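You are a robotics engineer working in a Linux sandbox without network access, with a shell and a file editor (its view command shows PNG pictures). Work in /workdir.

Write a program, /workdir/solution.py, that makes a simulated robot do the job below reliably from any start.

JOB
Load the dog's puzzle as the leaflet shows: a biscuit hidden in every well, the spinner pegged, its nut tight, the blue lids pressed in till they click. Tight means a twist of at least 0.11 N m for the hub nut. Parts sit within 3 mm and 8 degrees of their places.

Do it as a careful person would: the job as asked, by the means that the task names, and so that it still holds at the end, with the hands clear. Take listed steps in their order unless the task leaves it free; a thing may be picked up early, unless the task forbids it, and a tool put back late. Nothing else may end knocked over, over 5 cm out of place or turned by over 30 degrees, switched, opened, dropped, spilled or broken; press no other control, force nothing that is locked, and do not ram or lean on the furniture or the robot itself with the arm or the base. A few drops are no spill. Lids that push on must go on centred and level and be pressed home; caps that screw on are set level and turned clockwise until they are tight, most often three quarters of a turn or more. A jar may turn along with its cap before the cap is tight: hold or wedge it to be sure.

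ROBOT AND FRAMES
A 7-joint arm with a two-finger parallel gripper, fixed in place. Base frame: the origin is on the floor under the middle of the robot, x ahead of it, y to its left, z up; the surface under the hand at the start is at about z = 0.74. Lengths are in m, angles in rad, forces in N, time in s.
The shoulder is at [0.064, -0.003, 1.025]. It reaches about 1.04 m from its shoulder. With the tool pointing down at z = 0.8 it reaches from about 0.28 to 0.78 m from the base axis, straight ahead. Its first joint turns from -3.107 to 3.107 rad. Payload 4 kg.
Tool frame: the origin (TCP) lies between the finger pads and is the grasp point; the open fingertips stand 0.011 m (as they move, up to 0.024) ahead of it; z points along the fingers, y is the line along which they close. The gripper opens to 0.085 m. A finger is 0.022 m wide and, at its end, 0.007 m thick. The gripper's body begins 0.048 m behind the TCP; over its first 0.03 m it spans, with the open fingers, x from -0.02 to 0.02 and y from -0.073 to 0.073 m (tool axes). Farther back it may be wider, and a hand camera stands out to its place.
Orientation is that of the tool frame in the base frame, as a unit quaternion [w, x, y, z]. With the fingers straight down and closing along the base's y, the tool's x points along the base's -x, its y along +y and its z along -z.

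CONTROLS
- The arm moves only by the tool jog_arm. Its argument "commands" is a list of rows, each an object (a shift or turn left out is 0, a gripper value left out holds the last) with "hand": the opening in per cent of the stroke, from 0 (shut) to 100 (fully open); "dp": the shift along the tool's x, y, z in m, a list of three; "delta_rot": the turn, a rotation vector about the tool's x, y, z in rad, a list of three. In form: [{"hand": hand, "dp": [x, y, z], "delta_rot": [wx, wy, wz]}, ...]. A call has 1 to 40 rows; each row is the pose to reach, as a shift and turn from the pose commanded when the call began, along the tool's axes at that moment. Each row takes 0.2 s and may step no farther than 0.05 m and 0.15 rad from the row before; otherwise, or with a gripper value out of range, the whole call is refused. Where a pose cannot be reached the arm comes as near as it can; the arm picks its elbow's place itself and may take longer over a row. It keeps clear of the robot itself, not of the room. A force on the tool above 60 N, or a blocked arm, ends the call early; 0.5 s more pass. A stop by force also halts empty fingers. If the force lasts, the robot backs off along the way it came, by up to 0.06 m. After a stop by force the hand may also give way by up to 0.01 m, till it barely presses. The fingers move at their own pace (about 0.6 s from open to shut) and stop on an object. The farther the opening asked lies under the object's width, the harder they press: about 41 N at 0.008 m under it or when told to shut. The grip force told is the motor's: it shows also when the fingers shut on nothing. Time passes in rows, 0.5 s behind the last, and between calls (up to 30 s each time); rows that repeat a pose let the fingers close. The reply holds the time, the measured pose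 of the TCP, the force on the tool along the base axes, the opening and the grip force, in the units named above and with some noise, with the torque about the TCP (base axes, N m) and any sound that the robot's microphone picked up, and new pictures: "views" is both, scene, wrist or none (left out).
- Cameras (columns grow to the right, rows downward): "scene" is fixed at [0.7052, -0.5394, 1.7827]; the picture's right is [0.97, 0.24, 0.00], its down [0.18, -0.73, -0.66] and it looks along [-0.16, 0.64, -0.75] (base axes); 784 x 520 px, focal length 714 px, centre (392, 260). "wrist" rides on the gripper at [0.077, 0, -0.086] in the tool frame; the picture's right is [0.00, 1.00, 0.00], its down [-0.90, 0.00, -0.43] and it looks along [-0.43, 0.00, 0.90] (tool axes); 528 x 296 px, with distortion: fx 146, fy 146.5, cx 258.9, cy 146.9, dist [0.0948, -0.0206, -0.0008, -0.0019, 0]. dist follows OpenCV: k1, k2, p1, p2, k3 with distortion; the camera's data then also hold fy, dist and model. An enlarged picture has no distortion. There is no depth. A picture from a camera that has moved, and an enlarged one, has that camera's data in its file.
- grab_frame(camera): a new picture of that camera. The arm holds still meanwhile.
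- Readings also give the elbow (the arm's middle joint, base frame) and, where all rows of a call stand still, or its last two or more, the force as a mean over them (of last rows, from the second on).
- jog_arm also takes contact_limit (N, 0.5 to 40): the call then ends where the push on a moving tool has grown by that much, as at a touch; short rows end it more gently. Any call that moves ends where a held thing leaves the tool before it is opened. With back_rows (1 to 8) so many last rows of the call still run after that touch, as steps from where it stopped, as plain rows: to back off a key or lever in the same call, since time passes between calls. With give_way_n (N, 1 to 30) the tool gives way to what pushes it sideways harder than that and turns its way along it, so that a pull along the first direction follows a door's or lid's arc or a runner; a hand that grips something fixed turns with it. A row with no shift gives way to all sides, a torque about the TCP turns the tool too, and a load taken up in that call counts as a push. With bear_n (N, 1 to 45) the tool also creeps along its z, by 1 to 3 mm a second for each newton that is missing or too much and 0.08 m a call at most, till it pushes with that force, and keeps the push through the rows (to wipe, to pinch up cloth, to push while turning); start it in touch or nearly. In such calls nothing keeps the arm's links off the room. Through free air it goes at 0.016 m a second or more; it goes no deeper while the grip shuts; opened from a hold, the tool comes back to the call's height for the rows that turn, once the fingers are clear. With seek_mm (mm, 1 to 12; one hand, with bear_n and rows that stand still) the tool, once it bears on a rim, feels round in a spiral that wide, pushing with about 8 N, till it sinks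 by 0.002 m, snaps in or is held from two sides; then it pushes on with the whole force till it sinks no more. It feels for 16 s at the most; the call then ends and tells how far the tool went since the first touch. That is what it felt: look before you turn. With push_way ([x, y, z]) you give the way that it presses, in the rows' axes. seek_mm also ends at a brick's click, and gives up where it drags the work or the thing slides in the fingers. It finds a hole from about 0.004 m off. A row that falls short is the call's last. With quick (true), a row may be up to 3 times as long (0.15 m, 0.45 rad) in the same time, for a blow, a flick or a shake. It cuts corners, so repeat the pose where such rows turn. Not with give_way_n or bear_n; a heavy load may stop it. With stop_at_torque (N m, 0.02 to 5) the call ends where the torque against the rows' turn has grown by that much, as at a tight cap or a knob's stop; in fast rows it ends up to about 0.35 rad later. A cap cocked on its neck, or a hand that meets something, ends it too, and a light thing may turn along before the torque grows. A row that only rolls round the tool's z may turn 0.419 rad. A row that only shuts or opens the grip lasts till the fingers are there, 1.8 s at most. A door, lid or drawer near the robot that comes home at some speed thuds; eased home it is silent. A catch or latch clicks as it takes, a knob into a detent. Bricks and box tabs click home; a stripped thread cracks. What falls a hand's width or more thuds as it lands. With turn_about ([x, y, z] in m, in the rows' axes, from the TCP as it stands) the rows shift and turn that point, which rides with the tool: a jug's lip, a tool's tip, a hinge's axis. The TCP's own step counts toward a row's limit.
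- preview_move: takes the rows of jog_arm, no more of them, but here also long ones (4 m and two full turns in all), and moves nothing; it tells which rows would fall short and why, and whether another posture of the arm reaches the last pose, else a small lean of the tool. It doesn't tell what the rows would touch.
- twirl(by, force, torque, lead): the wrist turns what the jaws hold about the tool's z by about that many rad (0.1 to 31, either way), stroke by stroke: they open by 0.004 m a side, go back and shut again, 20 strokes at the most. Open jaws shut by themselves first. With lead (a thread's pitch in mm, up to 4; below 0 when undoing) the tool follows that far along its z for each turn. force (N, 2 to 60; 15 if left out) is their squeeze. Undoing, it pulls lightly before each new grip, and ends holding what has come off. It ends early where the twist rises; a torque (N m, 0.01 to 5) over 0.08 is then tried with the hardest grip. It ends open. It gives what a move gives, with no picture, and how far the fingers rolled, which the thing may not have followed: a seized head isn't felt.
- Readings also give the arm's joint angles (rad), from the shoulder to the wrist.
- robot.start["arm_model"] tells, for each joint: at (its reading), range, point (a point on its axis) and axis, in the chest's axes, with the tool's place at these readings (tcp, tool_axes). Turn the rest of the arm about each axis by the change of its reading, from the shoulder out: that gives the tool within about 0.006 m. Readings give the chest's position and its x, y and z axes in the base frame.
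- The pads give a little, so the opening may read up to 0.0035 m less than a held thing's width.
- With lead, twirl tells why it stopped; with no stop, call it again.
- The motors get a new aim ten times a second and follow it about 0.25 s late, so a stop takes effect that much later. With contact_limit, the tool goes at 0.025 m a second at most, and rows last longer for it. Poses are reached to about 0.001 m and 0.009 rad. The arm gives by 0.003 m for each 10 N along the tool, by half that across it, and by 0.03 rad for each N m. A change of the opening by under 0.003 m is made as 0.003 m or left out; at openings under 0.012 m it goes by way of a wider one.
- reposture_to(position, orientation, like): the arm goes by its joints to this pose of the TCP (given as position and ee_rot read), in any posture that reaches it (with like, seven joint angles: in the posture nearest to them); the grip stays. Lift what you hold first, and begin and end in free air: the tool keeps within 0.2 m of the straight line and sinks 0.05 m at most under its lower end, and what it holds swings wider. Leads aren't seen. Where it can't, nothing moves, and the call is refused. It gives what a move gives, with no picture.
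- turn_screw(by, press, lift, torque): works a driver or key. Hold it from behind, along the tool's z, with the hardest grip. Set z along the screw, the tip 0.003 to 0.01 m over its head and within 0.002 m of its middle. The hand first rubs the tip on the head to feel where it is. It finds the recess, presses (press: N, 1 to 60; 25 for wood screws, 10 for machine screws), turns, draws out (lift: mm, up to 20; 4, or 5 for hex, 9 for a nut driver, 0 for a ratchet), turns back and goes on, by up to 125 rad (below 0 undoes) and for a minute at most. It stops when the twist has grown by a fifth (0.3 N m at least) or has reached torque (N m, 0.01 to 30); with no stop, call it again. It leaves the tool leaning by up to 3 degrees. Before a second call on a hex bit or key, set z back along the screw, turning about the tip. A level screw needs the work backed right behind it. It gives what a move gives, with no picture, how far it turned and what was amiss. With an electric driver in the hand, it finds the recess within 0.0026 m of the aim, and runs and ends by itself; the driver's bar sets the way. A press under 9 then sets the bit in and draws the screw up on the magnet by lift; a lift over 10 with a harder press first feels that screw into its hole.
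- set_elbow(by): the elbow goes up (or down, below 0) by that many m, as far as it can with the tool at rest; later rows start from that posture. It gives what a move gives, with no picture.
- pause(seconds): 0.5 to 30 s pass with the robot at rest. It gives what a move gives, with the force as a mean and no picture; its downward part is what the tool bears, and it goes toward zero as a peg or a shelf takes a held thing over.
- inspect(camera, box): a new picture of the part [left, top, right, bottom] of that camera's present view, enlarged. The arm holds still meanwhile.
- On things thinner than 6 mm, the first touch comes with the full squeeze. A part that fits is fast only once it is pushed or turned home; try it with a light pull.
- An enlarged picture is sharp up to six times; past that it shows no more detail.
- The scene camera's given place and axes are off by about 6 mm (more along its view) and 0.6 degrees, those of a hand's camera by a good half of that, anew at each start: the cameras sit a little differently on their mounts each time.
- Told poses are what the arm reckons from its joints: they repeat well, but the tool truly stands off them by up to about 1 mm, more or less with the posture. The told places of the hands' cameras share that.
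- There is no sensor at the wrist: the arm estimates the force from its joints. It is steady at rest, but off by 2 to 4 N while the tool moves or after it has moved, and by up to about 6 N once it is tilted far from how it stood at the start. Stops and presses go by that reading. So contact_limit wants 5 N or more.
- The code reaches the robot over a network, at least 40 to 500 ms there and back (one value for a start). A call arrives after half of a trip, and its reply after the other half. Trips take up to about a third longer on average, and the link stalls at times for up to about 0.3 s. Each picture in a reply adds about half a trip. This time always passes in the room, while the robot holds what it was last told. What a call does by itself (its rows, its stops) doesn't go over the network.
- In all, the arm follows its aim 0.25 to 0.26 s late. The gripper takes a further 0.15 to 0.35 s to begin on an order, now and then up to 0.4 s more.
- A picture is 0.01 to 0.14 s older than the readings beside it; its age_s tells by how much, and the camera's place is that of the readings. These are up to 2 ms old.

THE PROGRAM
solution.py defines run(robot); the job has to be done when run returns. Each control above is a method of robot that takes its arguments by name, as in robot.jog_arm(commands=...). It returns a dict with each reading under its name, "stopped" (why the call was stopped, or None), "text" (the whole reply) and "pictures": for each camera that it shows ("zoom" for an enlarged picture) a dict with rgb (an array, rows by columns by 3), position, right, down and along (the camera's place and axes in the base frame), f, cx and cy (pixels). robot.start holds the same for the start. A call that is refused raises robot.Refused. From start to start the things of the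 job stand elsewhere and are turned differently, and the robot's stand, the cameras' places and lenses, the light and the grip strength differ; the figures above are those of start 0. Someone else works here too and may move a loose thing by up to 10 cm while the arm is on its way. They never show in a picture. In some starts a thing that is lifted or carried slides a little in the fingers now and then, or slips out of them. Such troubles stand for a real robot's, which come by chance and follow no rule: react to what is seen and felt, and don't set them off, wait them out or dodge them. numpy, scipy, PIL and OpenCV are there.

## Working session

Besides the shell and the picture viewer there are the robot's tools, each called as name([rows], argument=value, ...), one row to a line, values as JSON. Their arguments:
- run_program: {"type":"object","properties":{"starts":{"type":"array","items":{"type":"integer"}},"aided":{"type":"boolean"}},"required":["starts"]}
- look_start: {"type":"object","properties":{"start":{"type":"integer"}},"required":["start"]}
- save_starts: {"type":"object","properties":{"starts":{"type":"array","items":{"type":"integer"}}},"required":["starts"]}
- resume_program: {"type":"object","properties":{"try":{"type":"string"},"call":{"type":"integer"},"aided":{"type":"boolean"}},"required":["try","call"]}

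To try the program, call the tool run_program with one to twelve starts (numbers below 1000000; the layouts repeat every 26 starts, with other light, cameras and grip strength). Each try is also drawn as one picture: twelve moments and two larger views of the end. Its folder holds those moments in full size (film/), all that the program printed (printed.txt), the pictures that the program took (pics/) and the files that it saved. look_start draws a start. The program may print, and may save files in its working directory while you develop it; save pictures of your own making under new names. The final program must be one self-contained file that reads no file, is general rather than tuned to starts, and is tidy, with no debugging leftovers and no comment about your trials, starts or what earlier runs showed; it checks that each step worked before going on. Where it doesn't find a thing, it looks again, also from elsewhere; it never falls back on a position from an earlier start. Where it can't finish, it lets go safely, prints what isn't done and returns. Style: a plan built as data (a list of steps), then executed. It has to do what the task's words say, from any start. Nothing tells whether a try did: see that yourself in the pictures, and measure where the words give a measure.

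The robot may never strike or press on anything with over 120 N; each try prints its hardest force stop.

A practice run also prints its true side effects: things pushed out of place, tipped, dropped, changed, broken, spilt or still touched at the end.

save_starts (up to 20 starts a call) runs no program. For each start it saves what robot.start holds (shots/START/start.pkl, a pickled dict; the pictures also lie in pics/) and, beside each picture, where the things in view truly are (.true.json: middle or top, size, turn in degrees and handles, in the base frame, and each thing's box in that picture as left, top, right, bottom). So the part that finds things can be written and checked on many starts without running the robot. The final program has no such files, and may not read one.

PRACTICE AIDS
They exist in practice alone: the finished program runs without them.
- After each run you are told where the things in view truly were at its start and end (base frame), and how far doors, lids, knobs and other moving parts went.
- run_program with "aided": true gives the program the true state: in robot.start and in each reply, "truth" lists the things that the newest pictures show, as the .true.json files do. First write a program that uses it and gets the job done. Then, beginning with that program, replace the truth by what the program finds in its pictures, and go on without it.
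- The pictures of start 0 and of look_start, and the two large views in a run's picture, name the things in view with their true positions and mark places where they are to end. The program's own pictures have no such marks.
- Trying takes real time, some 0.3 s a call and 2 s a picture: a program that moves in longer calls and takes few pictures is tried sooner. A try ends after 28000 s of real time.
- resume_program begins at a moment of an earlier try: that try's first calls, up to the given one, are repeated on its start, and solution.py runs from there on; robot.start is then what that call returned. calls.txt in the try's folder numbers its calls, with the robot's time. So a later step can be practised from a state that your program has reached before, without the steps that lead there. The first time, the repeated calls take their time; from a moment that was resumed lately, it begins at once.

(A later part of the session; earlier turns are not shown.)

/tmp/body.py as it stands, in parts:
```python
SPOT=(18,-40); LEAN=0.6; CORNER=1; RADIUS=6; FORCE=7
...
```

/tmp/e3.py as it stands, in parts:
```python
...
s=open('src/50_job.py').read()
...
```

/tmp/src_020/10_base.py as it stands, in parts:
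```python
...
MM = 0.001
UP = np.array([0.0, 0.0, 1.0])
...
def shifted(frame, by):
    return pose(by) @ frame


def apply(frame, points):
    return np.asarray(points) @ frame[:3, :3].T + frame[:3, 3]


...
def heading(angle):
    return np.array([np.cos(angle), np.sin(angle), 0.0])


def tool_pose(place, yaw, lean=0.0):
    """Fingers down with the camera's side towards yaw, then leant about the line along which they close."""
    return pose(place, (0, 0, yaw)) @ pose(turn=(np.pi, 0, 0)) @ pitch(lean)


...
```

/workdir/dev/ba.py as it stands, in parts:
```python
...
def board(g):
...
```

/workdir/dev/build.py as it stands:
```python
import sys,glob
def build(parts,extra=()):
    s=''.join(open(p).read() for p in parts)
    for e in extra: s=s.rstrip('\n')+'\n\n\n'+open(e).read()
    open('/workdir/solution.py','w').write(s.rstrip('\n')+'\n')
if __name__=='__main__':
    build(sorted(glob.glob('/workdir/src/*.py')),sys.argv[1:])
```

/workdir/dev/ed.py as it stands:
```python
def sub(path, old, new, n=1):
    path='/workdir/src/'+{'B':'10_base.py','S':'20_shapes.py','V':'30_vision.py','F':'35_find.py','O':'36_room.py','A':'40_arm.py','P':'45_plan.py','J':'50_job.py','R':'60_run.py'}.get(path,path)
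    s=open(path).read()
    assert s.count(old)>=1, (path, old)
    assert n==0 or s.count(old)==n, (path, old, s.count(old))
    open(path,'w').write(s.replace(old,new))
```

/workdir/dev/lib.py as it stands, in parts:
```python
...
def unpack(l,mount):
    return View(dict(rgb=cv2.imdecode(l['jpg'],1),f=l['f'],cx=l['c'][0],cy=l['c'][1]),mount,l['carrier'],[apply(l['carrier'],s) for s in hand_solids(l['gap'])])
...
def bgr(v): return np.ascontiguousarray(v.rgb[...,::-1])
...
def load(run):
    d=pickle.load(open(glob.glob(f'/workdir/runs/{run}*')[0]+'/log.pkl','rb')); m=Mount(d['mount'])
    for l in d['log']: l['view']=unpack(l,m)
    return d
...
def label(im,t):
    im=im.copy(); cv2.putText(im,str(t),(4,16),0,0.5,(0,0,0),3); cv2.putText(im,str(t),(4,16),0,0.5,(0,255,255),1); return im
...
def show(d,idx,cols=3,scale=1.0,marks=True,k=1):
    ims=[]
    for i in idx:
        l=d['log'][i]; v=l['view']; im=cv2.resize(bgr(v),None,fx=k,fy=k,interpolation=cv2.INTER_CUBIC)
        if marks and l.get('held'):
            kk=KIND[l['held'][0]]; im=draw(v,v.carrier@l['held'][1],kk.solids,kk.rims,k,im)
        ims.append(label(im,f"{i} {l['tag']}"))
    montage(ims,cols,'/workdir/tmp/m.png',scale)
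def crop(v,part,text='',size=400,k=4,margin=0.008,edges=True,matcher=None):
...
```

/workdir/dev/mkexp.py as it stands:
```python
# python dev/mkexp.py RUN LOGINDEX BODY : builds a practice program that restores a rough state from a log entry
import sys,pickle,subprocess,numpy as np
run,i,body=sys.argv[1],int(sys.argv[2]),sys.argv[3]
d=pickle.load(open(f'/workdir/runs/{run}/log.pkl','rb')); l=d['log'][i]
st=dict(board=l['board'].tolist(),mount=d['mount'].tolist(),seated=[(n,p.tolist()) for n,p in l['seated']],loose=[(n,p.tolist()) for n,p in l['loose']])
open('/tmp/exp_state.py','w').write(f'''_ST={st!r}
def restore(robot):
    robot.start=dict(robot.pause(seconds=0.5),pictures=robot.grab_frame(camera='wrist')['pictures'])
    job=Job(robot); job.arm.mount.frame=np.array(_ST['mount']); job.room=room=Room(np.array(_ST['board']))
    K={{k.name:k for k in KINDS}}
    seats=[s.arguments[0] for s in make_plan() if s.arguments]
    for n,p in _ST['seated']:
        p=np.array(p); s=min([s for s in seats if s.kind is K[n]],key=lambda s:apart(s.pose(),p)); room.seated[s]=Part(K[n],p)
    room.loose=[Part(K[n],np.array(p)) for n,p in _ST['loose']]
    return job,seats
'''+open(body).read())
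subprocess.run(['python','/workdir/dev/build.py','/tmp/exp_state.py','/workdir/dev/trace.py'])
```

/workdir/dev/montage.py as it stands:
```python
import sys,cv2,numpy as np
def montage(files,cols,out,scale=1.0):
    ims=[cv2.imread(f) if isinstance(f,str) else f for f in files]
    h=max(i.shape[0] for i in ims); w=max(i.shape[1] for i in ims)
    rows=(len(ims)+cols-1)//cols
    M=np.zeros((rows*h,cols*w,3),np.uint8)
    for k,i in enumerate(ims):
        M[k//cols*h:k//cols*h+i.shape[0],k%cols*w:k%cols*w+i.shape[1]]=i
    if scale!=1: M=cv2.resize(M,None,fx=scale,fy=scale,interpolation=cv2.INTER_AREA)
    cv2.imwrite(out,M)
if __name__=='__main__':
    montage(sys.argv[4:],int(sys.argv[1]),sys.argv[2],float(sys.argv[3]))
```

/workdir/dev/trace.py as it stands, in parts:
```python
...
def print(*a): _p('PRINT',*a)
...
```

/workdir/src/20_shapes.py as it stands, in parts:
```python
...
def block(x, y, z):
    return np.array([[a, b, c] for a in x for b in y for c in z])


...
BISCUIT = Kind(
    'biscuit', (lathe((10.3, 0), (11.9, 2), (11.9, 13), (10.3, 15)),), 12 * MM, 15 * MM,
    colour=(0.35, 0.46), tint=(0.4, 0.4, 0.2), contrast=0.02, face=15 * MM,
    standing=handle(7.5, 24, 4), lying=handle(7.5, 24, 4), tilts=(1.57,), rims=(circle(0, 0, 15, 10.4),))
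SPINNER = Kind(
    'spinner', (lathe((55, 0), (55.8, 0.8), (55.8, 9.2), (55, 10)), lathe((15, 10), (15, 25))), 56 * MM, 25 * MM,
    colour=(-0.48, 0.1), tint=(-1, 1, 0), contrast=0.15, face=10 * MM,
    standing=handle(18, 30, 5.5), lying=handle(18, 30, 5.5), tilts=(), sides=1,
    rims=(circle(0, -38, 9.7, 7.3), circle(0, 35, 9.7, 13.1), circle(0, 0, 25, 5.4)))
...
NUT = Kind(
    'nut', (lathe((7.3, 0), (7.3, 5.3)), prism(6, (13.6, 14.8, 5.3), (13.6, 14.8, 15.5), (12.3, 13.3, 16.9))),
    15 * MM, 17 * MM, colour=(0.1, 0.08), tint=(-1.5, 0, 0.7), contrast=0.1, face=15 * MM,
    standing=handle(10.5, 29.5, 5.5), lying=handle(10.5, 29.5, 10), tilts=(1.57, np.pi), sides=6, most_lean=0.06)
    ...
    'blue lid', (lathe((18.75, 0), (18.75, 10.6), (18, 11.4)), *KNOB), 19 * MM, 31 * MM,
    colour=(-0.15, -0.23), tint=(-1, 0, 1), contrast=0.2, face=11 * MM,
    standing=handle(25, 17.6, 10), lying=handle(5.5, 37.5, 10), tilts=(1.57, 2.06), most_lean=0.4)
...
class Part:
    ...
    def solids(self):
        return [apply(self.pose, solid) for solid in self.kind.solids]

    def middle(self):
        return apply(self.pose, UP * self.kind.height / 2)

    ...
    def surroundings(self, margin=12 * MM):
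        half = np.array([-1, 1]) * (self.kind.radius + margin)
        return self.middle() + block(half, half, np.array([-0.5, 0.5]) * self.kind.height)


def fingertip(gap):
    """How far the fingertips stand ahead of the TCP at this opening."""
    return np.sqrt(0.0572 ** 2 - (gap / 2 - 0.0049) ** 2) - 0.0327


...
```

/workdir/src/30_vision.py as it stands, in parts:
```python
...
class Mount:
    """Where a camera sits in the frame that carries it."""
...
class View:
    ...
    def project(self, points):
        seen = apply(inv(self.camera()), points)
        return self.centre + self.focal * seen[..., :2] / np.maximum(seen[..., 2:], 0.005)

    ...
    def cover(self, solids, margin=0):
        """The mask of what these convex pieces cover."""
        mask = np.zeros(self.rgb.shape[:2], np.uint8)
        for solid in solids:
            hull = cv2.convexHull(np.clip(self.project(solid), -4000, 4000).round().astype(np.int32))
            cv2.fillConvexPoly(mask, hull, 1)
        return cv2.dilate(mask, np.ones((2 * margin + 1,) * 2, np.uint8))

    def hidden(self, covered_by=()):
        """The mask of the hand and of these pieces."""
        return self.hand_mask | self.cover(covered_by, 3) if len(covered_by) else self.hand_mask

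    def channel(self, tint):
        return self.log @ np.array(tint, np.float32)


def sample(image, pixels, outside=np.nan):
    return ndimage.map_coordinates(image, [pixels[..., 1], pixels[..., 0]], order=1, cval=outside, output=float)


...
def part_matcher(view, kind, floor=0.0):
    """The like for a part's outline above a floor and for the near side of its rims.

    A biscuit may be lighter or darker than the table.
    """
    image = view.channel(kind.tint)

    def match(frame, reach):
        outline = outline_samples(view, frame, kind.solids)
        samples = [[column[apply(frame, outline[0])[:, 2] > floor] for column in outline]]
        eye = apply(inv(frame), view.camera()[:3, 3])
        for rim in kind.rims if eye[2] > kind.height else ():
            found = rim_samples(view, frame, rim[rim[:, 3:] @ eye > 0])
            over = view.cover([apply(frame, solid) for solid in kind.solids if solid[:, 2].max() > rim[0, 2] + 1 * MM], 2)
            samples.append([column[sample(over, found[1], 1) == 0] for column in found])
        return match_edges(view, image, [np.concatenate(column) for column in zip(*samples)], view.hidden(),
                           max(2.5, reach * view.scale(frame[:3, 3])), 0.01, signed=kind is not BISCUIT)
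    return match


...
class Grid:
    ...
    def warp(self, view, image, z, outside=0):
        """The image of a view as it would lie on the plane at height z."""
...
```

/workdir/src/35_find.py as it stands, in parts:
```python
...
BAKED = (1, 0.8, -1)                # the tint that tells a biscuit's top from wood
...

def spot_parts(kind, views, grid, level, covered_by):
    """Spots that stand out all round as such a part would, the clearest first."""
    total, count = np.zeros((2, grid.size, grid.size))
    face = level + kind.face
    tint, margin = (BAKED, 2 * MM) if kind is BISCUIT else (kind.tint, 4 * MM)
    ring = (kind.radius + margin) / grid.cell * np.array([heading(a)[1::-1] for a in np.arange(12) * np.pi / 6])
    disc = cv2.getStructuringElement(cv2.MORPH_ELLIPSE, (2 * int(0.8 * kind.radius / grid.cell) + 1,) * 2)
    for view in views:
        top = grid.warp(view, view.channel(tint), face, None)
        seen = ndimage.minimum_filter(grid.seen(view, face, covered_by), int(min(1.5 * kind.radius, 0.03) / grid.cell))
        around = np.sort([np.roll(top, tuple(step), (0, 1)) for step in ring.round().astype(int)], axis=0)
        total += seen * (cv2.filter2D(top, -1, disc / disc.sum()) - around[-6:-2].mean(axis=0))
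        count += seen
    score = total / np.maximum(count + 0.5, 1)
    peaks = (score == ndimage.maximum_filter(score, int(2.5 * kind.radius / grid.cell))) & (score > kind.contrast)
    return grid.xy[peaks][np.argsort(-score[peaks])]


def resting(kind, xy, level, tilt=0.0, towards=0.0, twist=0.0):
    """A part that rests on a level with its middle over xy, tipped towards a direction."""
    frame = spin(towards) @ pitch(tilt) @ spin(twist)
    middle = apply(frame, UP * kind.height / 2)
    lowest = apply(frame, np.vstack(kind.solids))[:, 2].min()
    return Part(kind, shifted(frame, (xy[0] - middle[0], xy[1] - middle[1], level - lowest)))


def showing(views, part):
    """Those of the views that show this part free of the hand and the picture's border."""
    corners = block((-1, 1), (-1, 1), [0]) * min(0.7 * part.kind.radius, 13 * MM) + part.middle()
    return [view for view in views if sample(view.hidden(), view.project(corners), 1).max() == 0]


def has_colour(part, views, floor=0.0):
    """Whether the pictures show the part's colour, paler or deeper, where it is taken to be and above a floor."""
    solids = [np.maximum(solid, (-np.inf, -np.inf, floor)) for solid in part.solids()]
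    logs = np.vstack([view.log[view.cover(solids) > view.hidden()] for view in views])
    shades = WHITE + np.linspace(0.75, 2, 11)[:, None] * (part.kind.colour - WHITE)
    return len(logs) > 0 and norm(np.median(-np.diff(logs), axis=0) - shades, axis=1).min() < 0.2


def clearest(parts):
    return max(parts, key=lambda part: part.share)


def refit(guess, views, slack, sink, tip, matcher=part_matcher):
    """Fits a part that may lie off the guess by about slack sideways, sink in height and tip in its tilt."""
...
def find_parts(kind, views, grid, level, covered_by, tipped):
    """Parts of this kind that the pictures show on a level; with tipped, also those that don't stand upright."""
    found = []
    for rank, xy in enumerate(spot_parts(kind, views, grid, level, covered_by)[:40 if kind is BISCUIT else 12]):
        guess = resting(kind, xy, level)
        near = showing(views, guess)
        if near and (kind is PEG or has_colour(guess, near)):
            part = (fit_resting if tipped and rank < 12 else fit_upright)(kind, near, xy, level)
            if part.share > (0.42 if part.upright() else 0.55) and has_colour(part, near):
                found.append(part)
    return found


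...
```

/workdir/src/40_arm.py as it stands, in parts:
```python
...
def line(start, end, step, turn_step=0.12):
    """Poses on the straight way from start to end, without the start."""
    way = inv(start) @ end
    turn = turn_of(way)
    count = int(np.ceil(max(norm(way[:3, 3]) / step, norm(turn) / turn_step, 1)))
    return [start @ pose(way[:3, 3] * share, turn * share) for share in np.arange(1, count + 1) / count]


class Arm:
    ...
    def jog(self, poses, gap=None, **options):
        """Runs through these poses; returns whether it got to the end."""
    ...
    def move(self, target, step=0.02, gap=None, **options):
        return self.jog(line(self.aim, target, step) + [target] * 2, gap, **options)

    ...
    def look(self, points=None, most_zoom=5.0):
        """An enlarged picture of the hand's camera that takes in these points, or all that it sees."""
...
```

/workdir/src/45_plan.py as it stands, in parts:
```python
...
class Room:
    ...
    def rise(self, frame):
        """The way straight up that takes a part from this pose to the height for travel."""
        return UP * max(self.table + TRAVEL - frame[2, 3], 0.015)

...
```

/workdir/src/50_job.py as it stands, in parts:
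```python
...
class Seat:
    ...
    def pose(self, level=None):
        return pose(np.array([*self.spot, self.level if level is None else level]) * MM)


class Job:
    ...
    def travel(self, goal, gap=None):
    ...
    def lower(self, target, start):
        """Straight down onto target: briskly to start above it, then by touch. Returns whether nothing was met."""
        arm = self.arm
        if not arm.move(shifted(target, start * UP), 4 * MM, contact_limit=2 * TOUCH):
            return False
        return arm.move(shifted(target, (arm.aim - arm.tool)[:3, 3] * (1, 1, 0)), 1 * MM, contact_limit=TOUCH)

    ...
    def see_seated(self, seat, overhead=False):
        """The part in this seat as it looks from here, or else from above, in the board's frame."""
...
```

View /workdir/tmp/m.png

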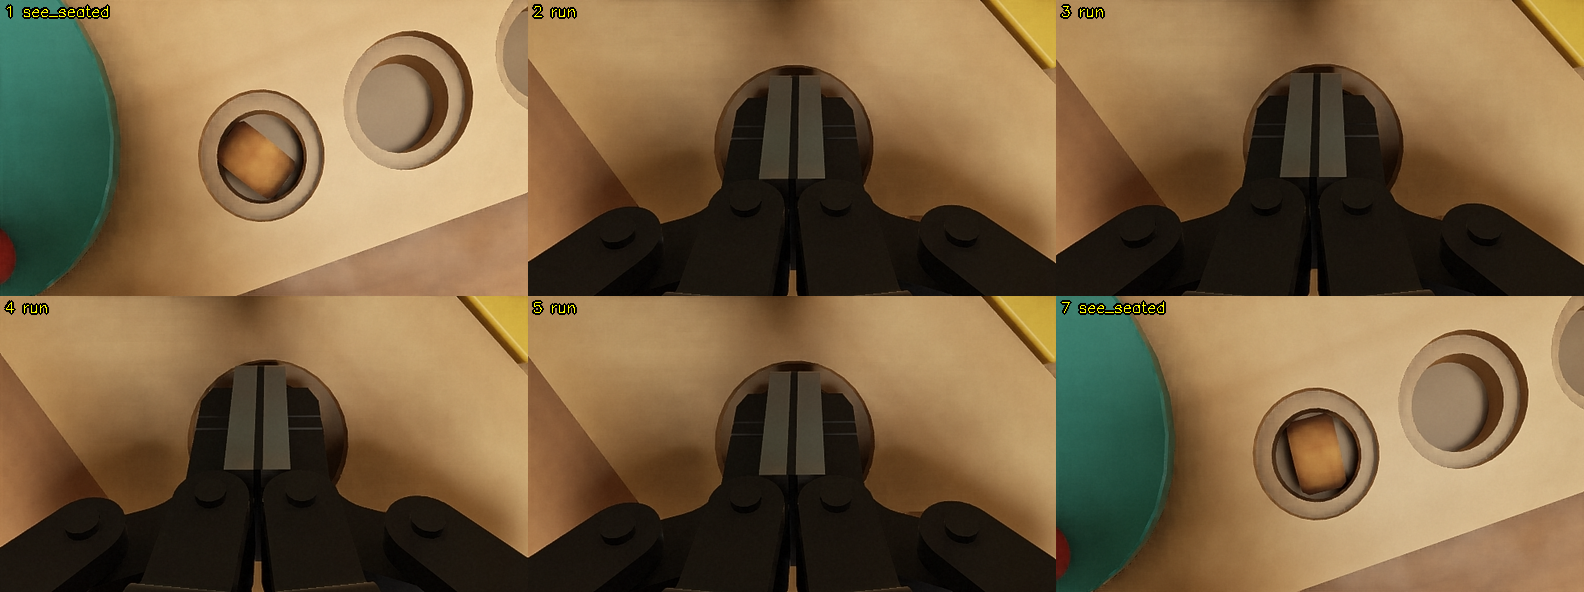

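```bash
cd /workdir/dev && cat > t_a.py <<'EOF'
exec(open('lib.py').read())
ims=[]
for run,idx,spot,level in (('021_start4',(34,42,49,29),(-37,0),-17.5),('021_start8',(178,185,211,),(18,-40),-25.5),('021_start8',(178,),(65,-40),-25.5),('024_start8',(7,),(18,-40),-25.5)):
    d=pickle.load(open(f'/workdir/runs/{run}/log.pkl','rb')); m=Mount(d['mount'])
    for i in idx:
        l=d['log'][i]; v=unpack(l,m); p=apply(l['board'],np.r_[(-107,0) if i==29 else spot,level]*MM)
        fits=[refit(resting(BISCUIT,p,p[2],1.57,w),[v],2*MM,1*MM,0.02) for w in np.arange(8)*np.pi/8]
        f=clearest(fits); print(run,i,np.round([x.share for x in fits],2),has_colour(f,[v]),has_colour(resting(BISCUIT,p,p[2]),[v]),(apply(inv(l['board']),f.middle())*1000).round(1))
        ims.append(crop(v,f,f'{i} {f.share:.2f}',300))
montage(ims,5,'/workdir/tmp/m.png',1.0)
EOF
python t_a.py
```

```text
021_start4 34 [0.75 0.75 0.32 0.23 0.21 0.49 0.32 0.35] True True [-37.3  -1.7  -5.4]
021_start4 42 [0.77 0.77 0.75 0.26 0.26 0.48 0.28 0.25] True True [-37.3  -1.7  -5.4]
021_start4 49 [0.79 0.79 0.77 0.16 0.26 0.33 0.16 0.3 ] True True [-37.2  -1.6  -5.3]
021_start4 29 [0.44 0.33 0.37 0.33 0.36 0.47 0.41 0.53] True True [-106.8   -0.4   -6.6]
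021_start8 178 [0.75 0.32 0.3  0.35 0.33 0.28 0.31 0.77] True True [ 16.8 -41.9 -13.6]
021_start8 185 [0.7  0.35 0.39 0.26 0.37 0.26 0.29 0.67] True True [ 17.  -42.  -13.5]
021_start8 211 [0.2  0.3  0.23 0.19 0.33 0.25 0.21 0.18] True True [ 17.4 -39.1 -13.6]
021_start8 178 [0.31 0.23 0.2  0.24 0.22 0.26 0.22 0.32] False False [ 64.  -40.  -13.5]
024_start8 7 [0.25 0.29 0.38 0.28 0.3  0.86 0.84 0.63] True True [ 18.2 -39.8 -13.4]
```

View /workdir/tmp/m.png

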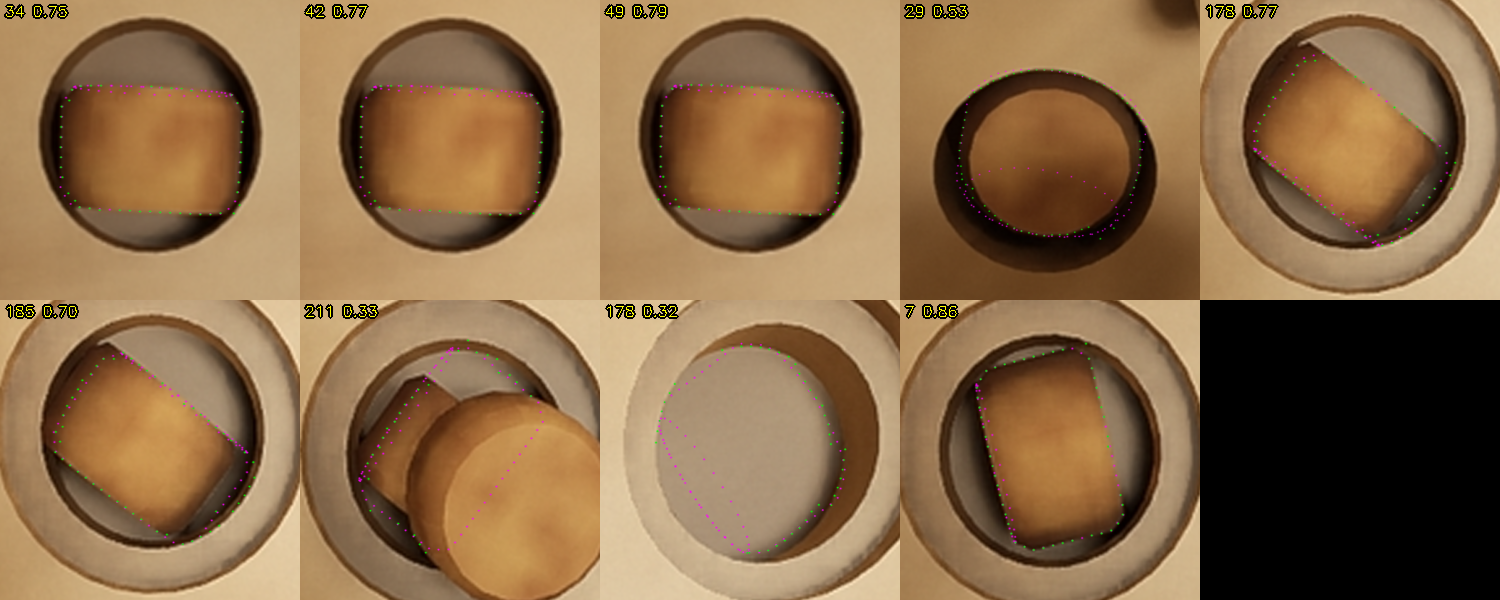

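```bash
cd /workdir && cat > dev/e_tip.py <<'EOF'
def touch_at(spot,yaw,lean):
    return tool_pose(spot,yaw,lean)@pose((np.sign(lean)*11*MM,0,-fingertip(0)))
def run(robot):
    job,seats=restore(robot); arm,room=job.arm,job.room
    seat=[s for s in seats if s.kind is BISCUIT and s.spot==SPOT][0]
    for k in range(3):
        if job.see_seated(seat,True) is not None and room.seated[seat].share>0.72: print('flat'); break
        room.seated.pop(seat,None)
        p=(room.board@seat.pose(seat.level-1.5))[:3,3]
        v=arm.look(resting(BISCUIT,p,p[2]).surroundings(0.02))
        f=clearest(refit(resting(BISCUIT,p,p[2],1.57,w),[v],2*MM,1*MM,0.02) for w in np.arange(8)*np.pi/8)
        print('fit',f.share,apply(inv(room.board),f.middle())*1000)
        axis=np.arctan2(f.pose[1,2],f.pose[0,2]); mid=np.r_[f.middle()[:2],p[2]+20*MM]
        opts=[(touch_at(mid-11*MM*heading(w),w+(lean<0)*np.pi,lean),heading(w),lean) for w in (axis,axis+np.pi) for lean in (0.75,-0.6)]
        costs=room.costs([shifted(t,UP*0.01) for t,_,_ in opts],0,room.rise(pose(mid))); print(costs)
        tool,way,lean=opts[costs.argmin()]
        where=lambda:apply(inv(room.board)@arm.tool,(-np.sign(lean)*11*MM,0,fingertip(0)))*1000
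        job.travel(shifted(tool,room.rise(pose(mid))),0)
        job.lower(tool,8*MM); print('down',where(),arm.force)
        arm.move(shifted(arm.aim,way*18*MM),1.5*MM,contact_limit=14); print('pushed',where(),arm.force)
        arm.look(f.surroundings(0.02))
        arm.move(shifted(arm.aim,UP*0.03),5*MM); arm.look(f.surroundings(0.02))
        job.rise()
EOF
(echo "SPOT=(18,-40)"; cat dev/e_tip.py) > /tmp/body.py && python dev/mkexp.py 021_start8 178 /tmp/body.py
```

```text
(no output)
```

resume_program(try="021_start8", call=643, aided=true)

```text
start 8: the program ran to its end; ended at 1545 s after 45 calls; force stops 0; side effects: none; picture: runs/025_start8/film.png
truly, at the start (base frame, m): dog puzzle board middle [0.461, 0.363, 0.774], turned -41.0 degrees; dog biscuit middle [0.375, 0.577, 0.747], turned 46.0 degrees; dog biscuit middle [0.264, 0.321, 0.747], turned -166.0 degrees; dog biscuit middle [0.21, 0.342, 0.747], turned 73.0 degrees; dog biscuit middle [0.046, 0.47, 0.747], turned 56.0 degrees; dog biscuit middle [0.256, 0.443, 0.752], turned -177.0 degrees; dog biscuit middle [0.238, 0.649, 0.747], turned 13.0 degrees; dog biscuit middle [0.188, 0.405, 0.753], turned -149.0 degrees; spinner lid middle [0.711, 0.203, 0.752], turned -135.0 degrees; lock peg middle [0.5, 0.092, 0.761], turned 138.0 degrees; square slider middle [0.559, 0.069, 0.755], turned 130.0 degrees; square slider middle [0.538, -0.009, 0.755], turned 36.0 degrees; hub nut middle [0.339, 0.166, 0.748], turned -150.0 degrees; pop lid middle [0.266, 0.242, 0.755], turned -125.0 degrees; pop lid middle [0.419, 0.218, 0.755], turned -51.0 degrees; pop lid middle [0.451, 0.141, 0.755], turned -142.0 degrees
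truly, at the end (base frame, m): dog puzzle board middle [0.46, 0.363, 0.774], turned -41.0 degrees; dog biscuit middle [0.45, 0.321, 0.756], turned -34.0 degrees; dog biscuit middle [0.566, 0.325, 0.756], turned 73.0 degrees; dog biscuit middle [0.256, 0.443, 0.752], turned -177.0 degrees; dog biscuit middle [0.188, 0.405, 0.753], turned -149.0 degrees; spinner lid middle [0.405, 0.41, 0.787], turned -39.0 degrees; lock peg middle [0.381, 0.381, 0.779], turned -81.0 degrees; square slider middle [0.506, 0.377, 0.782], turned 49.0 degrees; square slider middle [0.538, -0.009, 0.755], turned 36.0 degrees; hub nut middle [0.406, 0.41, 0.808], turned -108.0 degrees; pop lid middle [0.258, 0.249, 0.756], turned -122.0 degrees; pop lid middle [0.419, 0.218, 0.755], turned -51.0 degrees; pop lid middle [0.451, 0.141, 0.755], turned -142.0 degrees; leaflet middle [0.613, 0.574, 0.873], turned -50.0 degrees; serving slate middle [0.233, 0.516, 0.743], turned -45.0 degrees; bean jar middle [0.778, 0.113, 0.797], turned -45.0 degrees
.5]
PRINT fit 0.7758620689655172 [ 17.389 -40.081 -13.42 ]
PRINT [2.303 1.525 2.302 1.532]
PRINT down [ 27.636 -35.949  -5.528] [-1.4 -0.3  0.7]
PRINT pushed [ 10.767 -42.401  -5.628] [-1.1  2.4  0.8]
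```

```bash
cd /workdir && cut -c1-250 runs/025*/trace.txt | grep -v -E "fit_board|shares"; cd dev; python -c "
exec(open('lib.py').read())
d=load('025'); show(d,[i for i,l in enumerate(d['log']) if l['tag']!='fit_board'][:12],3)"
```

```text
  #1 see_seated
see_seated -> None 
#2 run
PRINT fit 0.7543859649122807 [ 16.905 -41.942 -13.65 ]
PRINT [2.355 1.523 2.409 1.53 ]
lower True off [-0.1 -0.  -0.3] [-0.  -0.1  0.2] part 
PRINT down [ 26.173 -35.892  -5.216] [-1.2  0.3 -0.1]
PRINT pushed [ 10.504 -46.114  -2.807] [-1.8 -1.5  4.3]
#3 run
#4 run
  #6 see_seated
see_seated -> None 
#7 run
PRINT fit 0.7894736842105263 [ 17.019 -39.955 -13.506]
PRINT [2.325 1.531 2.316 1.525]
lower True off [-0.1  0.3 -0.1] [ 0.2 -0.1  0. ] part 
PRINT down [ 27.01  -35.566  -5.322] [-1.1  0.4  0.3]
PRINT pushed [ 16.454 -40.181  -1.186] [ 5.5 -1.4  5.5]
#8 run
#9 run
  #11 see_seated
see_seated -> None 
#12 run
PRINT fit 0.7758620689655172 [ 17.389 -40.081 -13.42 ]
PRINT [2.303 1.525 2.302 1.532]
lower True off [ 0.  -0.2 -0. ] [-0.1  0.  -0.1] part 
PRINT down [ 27.636 -35.949  -5.528] [-1.4 -0.3  0.7]
PRINT pushed [ 10.767 -42.401  -5.628] [-1.1  2.4  0.8]
#13 run
#14 run
real 88
```

View /workdir/tmp/m.png

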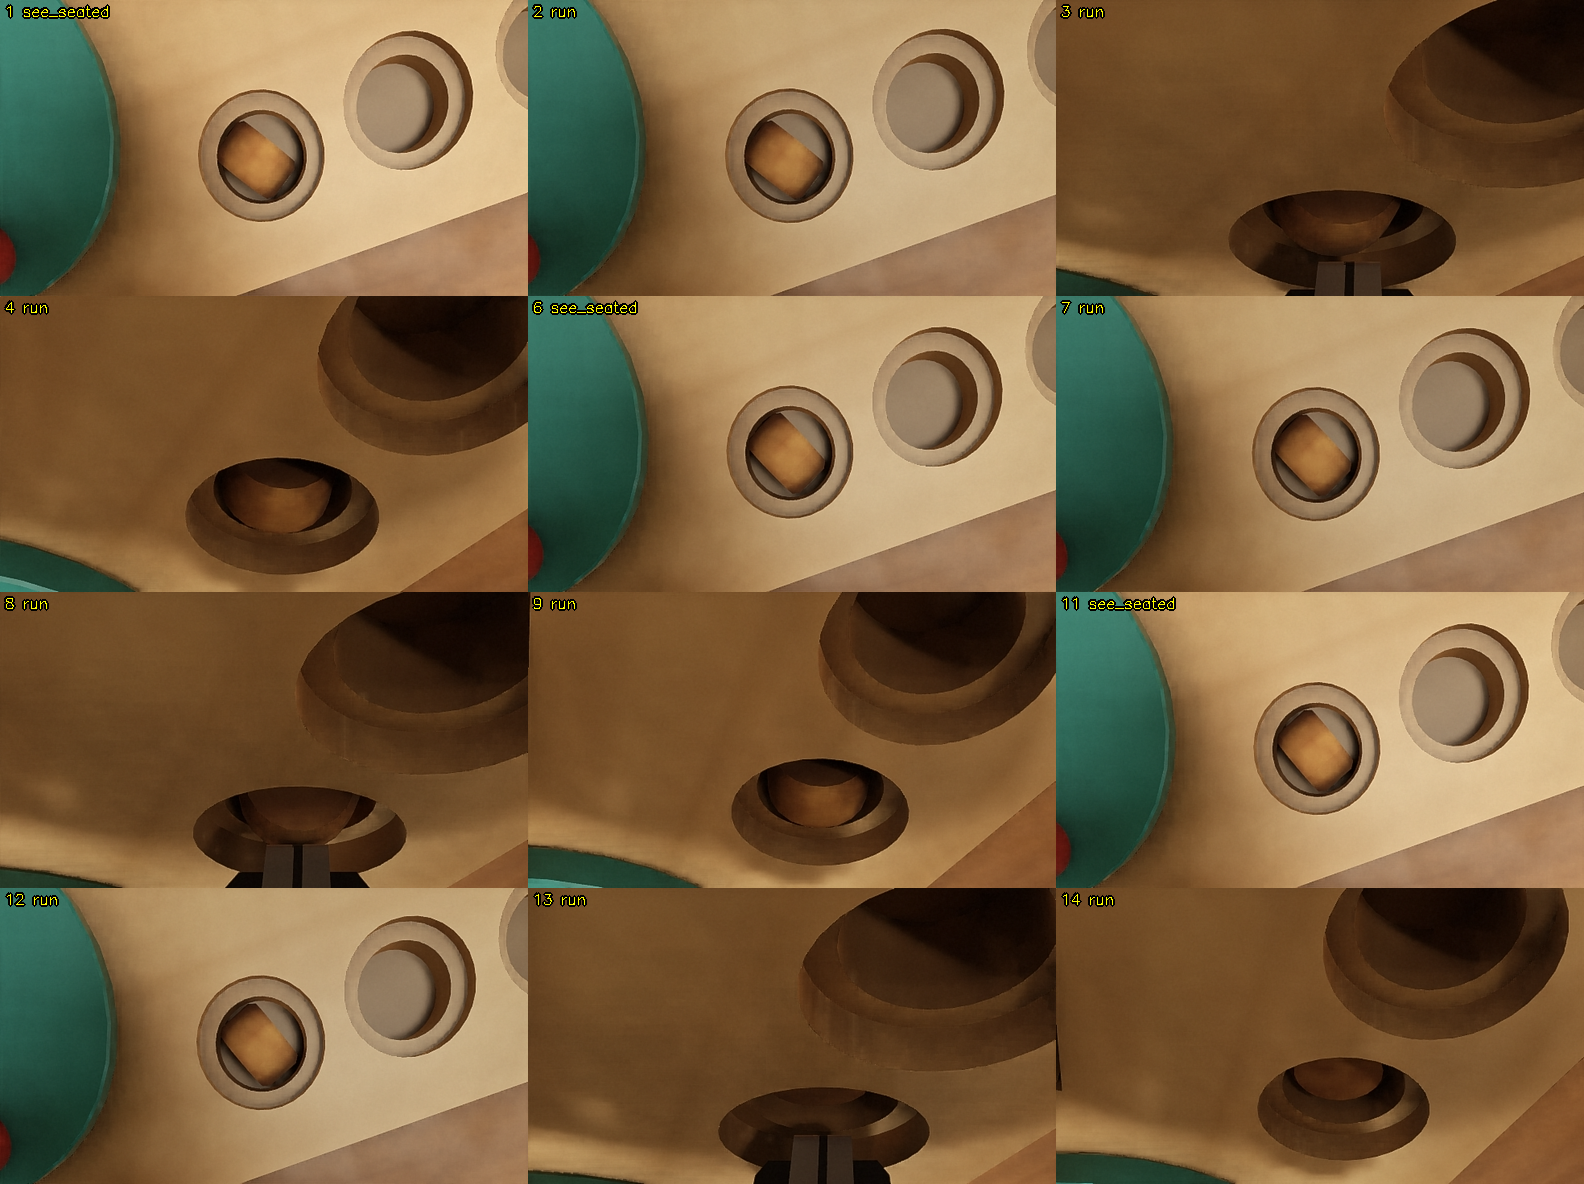

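```bash
cd /workdir && python - <<'EOF'
s=open('dev/e_tip.py').read()
s=s.replace("touch_at(mid-11*MM*heading(w),w+(lean<0)*np.pi,lean)","touch_at(mid-9*MM*heading(w),w+(lean>0)*np.pi,lean)").replace("(0.75,-0.6)","(0.55,-0.55)")
s=s.replace("arm.move(shifted(arm.aim,way*18*MM),1.5*MM,contact_limit=14)","arm.jog(line(arm.aim,shifted(tool,way*3*MM-2*MM*UP),1*MM)+line(shifted(tool,way*3*MM-2*MM*UP),shifted(tool,way*16*MM-2*MM*UP),1.5*MM),contact_limit=20)")
open('dev/e_tip.py','w').write(s)
EOF
(echo "SPOT=(18,-40)"; cat dev/e_tip.py) > /tmp/body.py && python dev/mkexp.py 021_start8 178 /tmp/body.py
```

```text
(no output)
```

resume_program(try="021_start8", call=643, aided=true)

```text
start 8: the program ran to its end; ended at 1524 s after 35 calls; force stops 0; side effects: none; picture: runs/026_start8/film.png
truly, at the start (base frame, m): dog puzzle board middle [0.461, 0.363, 0.774], turned -41.0 degrees; dog biscuit middle [0.375, 0.577, 0.747], turned 46.0 degrees; dog biscuit middle [0.264, 0.321, 0.747], turned -166.0 degrees; dog biscuit middle [0.21, 0.342, 0.747], turned 73.0 degrees; dog biscuit middle [0.046, 0.47, 0.747], turned 56.0 degrees; dog biscuit middle [0.256, 0.443, 0.752], turned -177.0 degrees; dog biscuit middle [0.238, 0.649, 0.747], turned 13.0 degrees; dog biscuit middle [0.188, 0.405, 0.753], turned -149.0 degrees; spinner lid middle [0.711, 0.203, 0.752], turned -135.0 degrees; lock peg middle [0.5, 0.092, 0.761], turned 138.0 degrees; square slider middle [0.559, 0.069, 0.755], turned 130.0 degrees; square slider middle [0.538, -0.009, 0.755], turned 36.0 degrees; hub nut middle [0.339, 0.166, 0.748], turned -150.0 degrees; pop lid middle [0.266, 0.242, 0.755], turned -125.0 degrees; pop lid middle [0.419, 0.218, 0.755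], turned -51.0 degrees; pop lid middle [0.451, 0.141, 0.755], turned -142.0 degrees
truly, at the end (base frame, m): dog puzzle board middle [0.463, 0.363, 0.774], turned -40.0 degrees; dog biscuit middle [0.45, 0.32, 0.756], turned -163.0 degrees; dog biscuit middle [0.568, 0.326, 0.756], turned 73.0 degrees; dog biscuit middle [0.256, 0.443, 0.752], turned -177.0 degrees; dog biscuit middle [0.188, 0.405, 0.753], turned -149.0 degrees; spinner lid middle [0.407, 0.41, 0.787], turned -39.0 degrees; lock peg middle [0.383, 0.381, 0.779], turned -80.0 degrees; square slider middle [0.508, 0.378, 0.782], turned 50.0 degrees; square slider middle [0.538, -0.009, 0.755], turned 36.0 degrees; hub nut middle [0.408, 0.409, 0.808], turned -108.0 degrees; pop lid middle [0.258, 0.249, 0.756], turned -122.0 degrees; pop lid middle [0.419, 0.218, 0.755], turned -51.0 degrees; pop lid middle [0.451, 0.141, 0.755], turned -142.0 degrees; serving slate middle [0.233, 0.516, 0.743], turned -45.0 degrees; leaflet middle [0.613, 0.574, 0.873], turned -50.0 degrees; green jar lid middle [0.636, -0.042, 0.754], turned 45.0 degrees
it 0.2982456140350877 [ 19.604 -41.097 -13.258]
PRINT [1.669 1.356 1.451 1.368]
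PRINT down [ 12.82  -47.246  -5.428] [-0.6  0.  -0.3]
PRINT pushed [ 25.213 -36.503  -7.428] [-1.2  0.  -1. ]
PRINT flat
```

```bash
cd /workdir && cut -c1-250 runs/026*/trace.txt | grep -v -E "fit_board|shares"; (echo "SPOT=(-37,0)"; cat dev/e_tip.py) > /tmp/body.py && python dev/mkexp.py 021_start4 34 /tmp/body.py
```

```text
  #1 see_seated
see_seated -> None 
#2 run
PRINT fit 0.7543859649122807 [ 16.918 -41.945 -13.631]
PRINT [1.448 1.37  1.594 1.357]
lower True off [-0.4 -0.  -0.1] [-0.2 -0.2  0.1] part 
PRINT down [  9.147 -47.144  -5.212] [-0.8 -0.5  0.2]
PRINT pushed [ 17.931 -40.662  -6.683] [-10.2   1.2   4.5]
#3 run
#4 run
  #6 see_seated
see_seated -> None 
#7 run
PRINT fit 0.2982456140350877 [ 19.604 -41.097 -13.258]
PRINT [1.669 1.356 1.451 1.368]
lower True off [-0.2  0.1  0. ] [0.1 0.  0.2] part 
PRINT down [ 12.82  -47.246  -5.428] [-0.6  0.  -0.3]
PRINT pushed [ 25.213 -36.503  -7.428] [-1.2  0.  -1. ]
#8 run
#9 run
  #11 see_seated
see_seated -> <biscuit [ 18.  -40.8 -24.5] [ 0.1 -0.  -0. ] 1.00> true-est [-0.5  0.2 -0.9] tilt 180
PRINT flat
real 65
```

resume_program(try="021_start4", call=91, aided=true)

```text
start 4: the program ran to its end; ended at 185 s after 8 calls; force stops 0; side effects: none; picture: runs/027_start4/film.png
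truly, at the start (base frame, m): dog puzzle board middle [0.591, 0.298, 0.774], turned -46.0 degrees; dog biscuit middle [0.644, 0.413, 0.747], turned 78.0 degrees; dog biscuit middle [0.202, 0.416, 0.747], turned -165.0 degrees; dog biscuit middle [0.419, 0.394, 0.752], turned -24.0 degrees; dog biscuit middle [0.406, 0.287, 0.747], turned 126.0 degrees; dog biscuit middle [0.316, 0.508, 0.747], turned -165.0 degrees; dog biscuit middle [0.515, 0.547, 0.747], turned 167.0 degrees; dog biscuit middle [0.295, 0.297, 0.747], turned -101.0 degrees; spinner lid middle [0.814, 0.16, 0.752], turned 142.0 degrees; lock peg middle [0.582, 0.031, 0.761], turned -24.0 degrees; square slider middle [0.701, 0.087, 0.755], turned -80.0 degrees; square slider middle [0.589, 0.109, 0.755], turned -40.0 degrees; hub nut middle [0.483, 0.129, 0.748], turned 111.0 degrees; pop lid middle [0.356, 0.267, 0.755], turned 50.0 degrees; pop lid middle [0.435, 0.164, 0.755], turned -48.0 degrees; pop lid middle [0.538, 0.157, 0.755], turned 156.0 degrees
truly, at the end (base frame, m): dog puzzle board middle [0.591, 0.298, 0.774], turned -46.0 degrees; dog biscuit middle [0.644, 0.413, 0.747], turned 78.0 degrees; dog biscuit middle [0.202, 0.416, 0.747], turned -165.0 degrees; dog biscuit middle [0.419, 0.394, 0.752], turned -24.0 degrees; dog biscuit middle [0.517, 0.374, 0.764], turned 79.0 degrees; dog biscuit middle [0.316, 0.508, 0.747], turned -165.0 degrees; dog biscuit middle [0.515, 0.547, 0.747], turned 167.0 degrees; dog biscuit middle [0.564, 0.324, 0.768], turned -63.0 degrees; spinner lid middle [0.814, 0.16, 0.752], turned 142.0 degrees; lock peg middle [0.582, 0.031, 0.761], turned -24.0 degrees; square slider middle [0.701, 0.087, 0.755], turned -80.0 degrees; square slider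 middle [0.589, 0.109, 0.755], turned -40.0 degrees; hub nut middle [0.483, 0.129, 0.748], turned 111.0 degrees; pop lid middle [0.356, 0.267, 0.755], turned 50.0 degrees; pop lid middle [0.435, 0.164, 0.755], turned -48.0 degrees; pop lid middle [0.538, 0.157, 0.755], turned 156.0 degrees
[-37.236  -1.687  -5.351]
PRINT [inf inf inf inf]
CRASH Traceback (most recent call last):
  File "solution.py", line 1970, in run
    try: _run(_Spy(robot))
         ~~~~^^^^^^^^^^^^^
  File "solutio
```

```bash
cd /workdir && cut -c1-250 runs/027*/trace.txt | grep -v -E "fit_board|shares"
```

```text
  #1 see_seated
see_seated -> None 
#2 run
PRINT fit 0.7192982456140351 [-37.236  -1.687  -5.351]
PRINT [inf inf inf inf]
CRASH Traceback (most recent call last):
  File "solution.py", line 1970, in run
    try: _run(_Spy(robot))
         ~~~~^^^^^^^^^^^^^
  File "solution.py", line 1856, in run
    job.travel(shifted(tool,room.rise(pose(mid))),0)
    ~~~~~~~~~~^^^^^^^^^^^^^^^^^^^^^^^^^^^^^^^^^^^^^^
  File "solution.py", line 1215, in travel
    for joints in find_way(self.room, arm.aim, goal, self.balls()):
                  ~~~~~~~~^^^^^^^^^^^^^^^^^^^^^^^^^^^^^^^^^^^^^^^^
  File "solution.py", line 1121, in find_way
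    raise Trouble('the place is out of reach')
<run_path>.Trouble: the place is out of reach

real 7
```

```bash
cd /workdir; grep -n -E "PRINT|rejected|lose|^ +<|search_near <|#[0-9]+ (exam|search)" runs/021_start11/trace.txt | cut -c1-180 | sed -n '/HOOK drops the peg/,+22p'; grep -n slabs runs/021_start11/trace.txt runs/021_start7/trace.txt| cut -c1-300
```

```text
157:  PRINT HOOK drops the peg over the board
158:  lose <peg [ 205.1 -533.5  825.6] [ 0.  -0.  28.6] 0.97> has slipped out of the fingers
159:PRINT peg the spinner: the peg has slipped out of the fingers
171:    search_near <peg [ 205.1 -533.5  825.6] [ 0.  -0.  28.6] 0.97> t=348 call=215
172:      #70 search_near
173:      #71 search_near
176:        <peg [ 183.5 -512.1  741.3] [10.8 -8.8  4.2] 0.66> true-est [ 11.6   1.3 -12.2] tilt 82
179:    #73 examine
180:    #74 examine
182:PRINT peg the spinner: the peg can not be gripped where it lies
194:    search_near <peg [ 210.3 -524.7  748.2] [-106.4   23.1  119.3] 0.75> t=384 call=238
195:      #79 search_near
196:      #80 search_near
200:PRINT peg the spinner: no peg is to be seen
213:PRINT peg the spinner: no peg is to be seen
226:        <peg [ 210.1 -524.7  747.5] [-106.    23.3  119.6] 0.87> true-est [ 1.3  0.7 -0.1] tilt 82
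229:    #126 examine
230:    #127 examine
232:PRINT peg the spinner: the peg can not be gripped where it lies
244:    search_near <peg [ 210.2 -524.7  748.6] [-107.2   23.4  118.9] 0.83> t=539 call=330
245:      #132 search_near
246:      #133 search_near
250:PRINT peg the spinner: no peg is to be seen
runs/021_start11/trace.txt:9:    slabs [('[ 446.5 -608.6  740.1] [  0.   0. 139.]', 0.23, 61), ('[ 532.2 -269.9  740.1] [  -0.   -0. -135.]', 0.43, 90)] jars [[-0.059 -0.949  0.036  0.861]
runs/021_start7/trace.txt:9:    slabs [('[1038.6 -304.9  740.4] [  0.   0. 180.]', 0.43, 90), ('[603.6 485.6 740.4] [ -0.  -0. -90.]', 0.45, 90), ('[795.9 228.  740.4] [  0.   0. 175.]', 0.21, 61)] jars [[ 0.679 -0.411  0.036  0.861]
```

```bash
cd /workdir/dev && cat > t_a.py <<'EOF'
exec(open('lib.py').read())
ims=[]
for run,idx in (('021_start11',(70,71,73,74,126,127)),):
    d=pickle.load(open(f'/workdir/runs/{run}/log.pkl','rb')); m=Mount(d['mount'])
    for i in idx:
        v=unpack(d['log'][i],m); ims.append(label(bgr(v),f'{run} {i} {d["log"][i]["tag"]} call={d["log"][i]["call"]}'))
montage(ims,3,'/workdir/tmp/m.png',1.0)
EOF
python t_a.py
```

```text
(no output)
```

View /workdir/tmp/m.png

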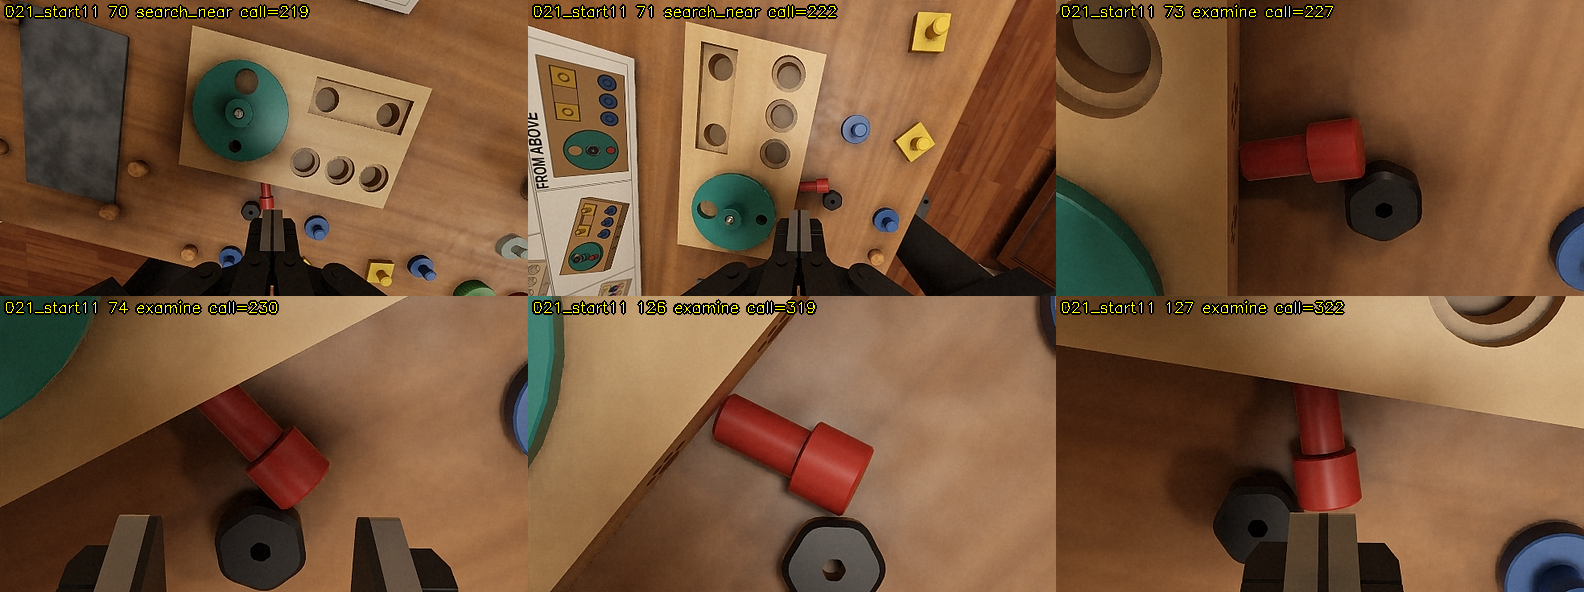

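```bash
cd /workdir && cp -r src /tmp/src_021 && cat dev/t_find3.py && python - <<'EOF'
exec(open('dev/ed.py').read())
sub('V','''        return self.log @ np.array(tint, np.float32)
''','''        return self.log @ np.array(tint, np.float32)

    def likeness(self, kind):
        """An image that is higher on such a part than round it. The nut's tint alone would favour the spinner."""
        return self.channel(kind.tint) - (3 * self.channel(SPINNER.tint).clip(0) if kind is NUT else 0)
''')
sub('V','''    image = view.channel(kind.tint)

    def match(frame, reach):
        outline''','''    image = view.likeness(kind)

    def match(frame, reach):
        outline''')
sub('S',"tint=(-1, 0, 1), contrast=0.2,","tint=(-0.4, -0.6, 1), contrast=0.12,")
sub('F','''def spot_parts(kind, views, grid, level, covered_by):''','''def above(solids, z):
    """What of these convex pieces can hide something at height z."""
    return [np.maximum(solid, (-np.inf, -np.inf, z)) for solid in solids]


def spot_parts(kind, views, grid, level, covered_by):''')
sub('F','''    tint, margin = (BAKED, 2 * MM) if kind is BISCUIT else (kind.tint, 4 * MM)
    ring = (kind.radius + margin) / grid.cell *''','''    ring = (kind.radius + (2 if kind is BISCUIT else 4) * MM) / grid.cell *''')
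sub('F','''        top = grid.warp(view, view.channel(tint), face, None)
        seen = ndimage.minimum_filter(grid.seen(view, face, covered_by), int(min(1.5 * kind.radius, 0.03) / grid.cell))
''','''        top = grid.warp(view, view.channel(BAKED) if kind is BISCUIT else view.likeness(kind), face, None)
        seen = ndimage.minimum_filter(grid.seen(view, face), int(min(1.5 * kind.radius, 0.03) / grid.cell))
        seen &= grid.seen(view, face, above(covered_by, face))
''')
sub('F','''def showing(views, part):
    """Those of the views that show this part free of the hand and the picture's border."""
    corners = block((-1, 1), (-1, 1), [0]) * min(0.7 * part.kind.radius, 13 * MM) + part.middle()
    return [view for view in views if sample(view.hidden(), view.project(corners), 1).max() == 0]
''','''def showing(views, part, covered_by):
    """Those of the views that show this part free of the hand, the picture's border and these pieces."""
    middle = part.middle()
    corners = block((-1, 1), (-1, 1), [0]) * min(0.7 * part.kind.radius, 13 * MM) + middle
    return [view for view in views if sample(view.hidden(), view.project(corners), 1).max() == 0
            and sample(view.cover(above(covered_by, middle[2])), view.project(middle[None]), 1).max() == 0]
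''')
sub('F','''    solids = [np.maximum(solid, (-np.inf, -np.inf, floor)) for solid in part.solids()]
    logs = np.vstack([view.log[view.cover(solids) > view.hidden()] for view in views])''','''    logs = np.vstack([view.log[view.cover(above(part.solids(), floor)) > view.hidden()] for view in views])''')
sub('F',"near = showing(views, guess)","near = showing(views, guess, covered_by)")
EOF
```

```text
exec(open('lib.py').read())
np.set_printoptions(precision=2)
DRIFT=float(sys.argv[1])*MM
for run in sys.argv[2:]:
    d=load(run); st=int(run.split('start')[1]); L=d['log']
    tiles=[l['view'] for l in L if l['tag']=='tile'][:12]; board=[l for l in L if l['tag']=='tile'][0]['board']
    room=Room(board); wide=[l['view'] for l in L if l['tag']=='wide'][:3]
    room.slabs,room.jars=find_slabs(wide,board),find_jars(wide,board)
    grid=Grid(room.place[:3,3],0.56,2*MM); tp=[(NAMES[t['name']],t) for t in truth(st%26) if t['name'] in NAMES]; t0=time.time(); out=[]
    for kind in KINDS:
        found=find_parts(kind,tiles,grid,room.table,room.big_solids(),False)
        real=[];fake=[]
        for k,t in tp:
            if k is kind:
                c=[p.share for p in found if norm(np.array(t['centre'][:2])-p.middle()[:2])<0.008]
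                real.append(f"{max(c):.2f}" if c else f"MISS(t{t['tilt']})")
        for p in found:
            if min(norm(np.array(t['centre'][:2])-p.middle()[:2]) for k,t in tp if k is kind)>=0.008: fake.append(f'{p.share:.2f}')
        out.append(f"{kind.name[:4]} {' '.join(sorted(real)[:4])}"+(f" FAKE {' '.join(fake)}" if fake else ''))
    print(st,*out,f'{time.time()-t0:.0f}s',sep=' | ',flush=True)
```

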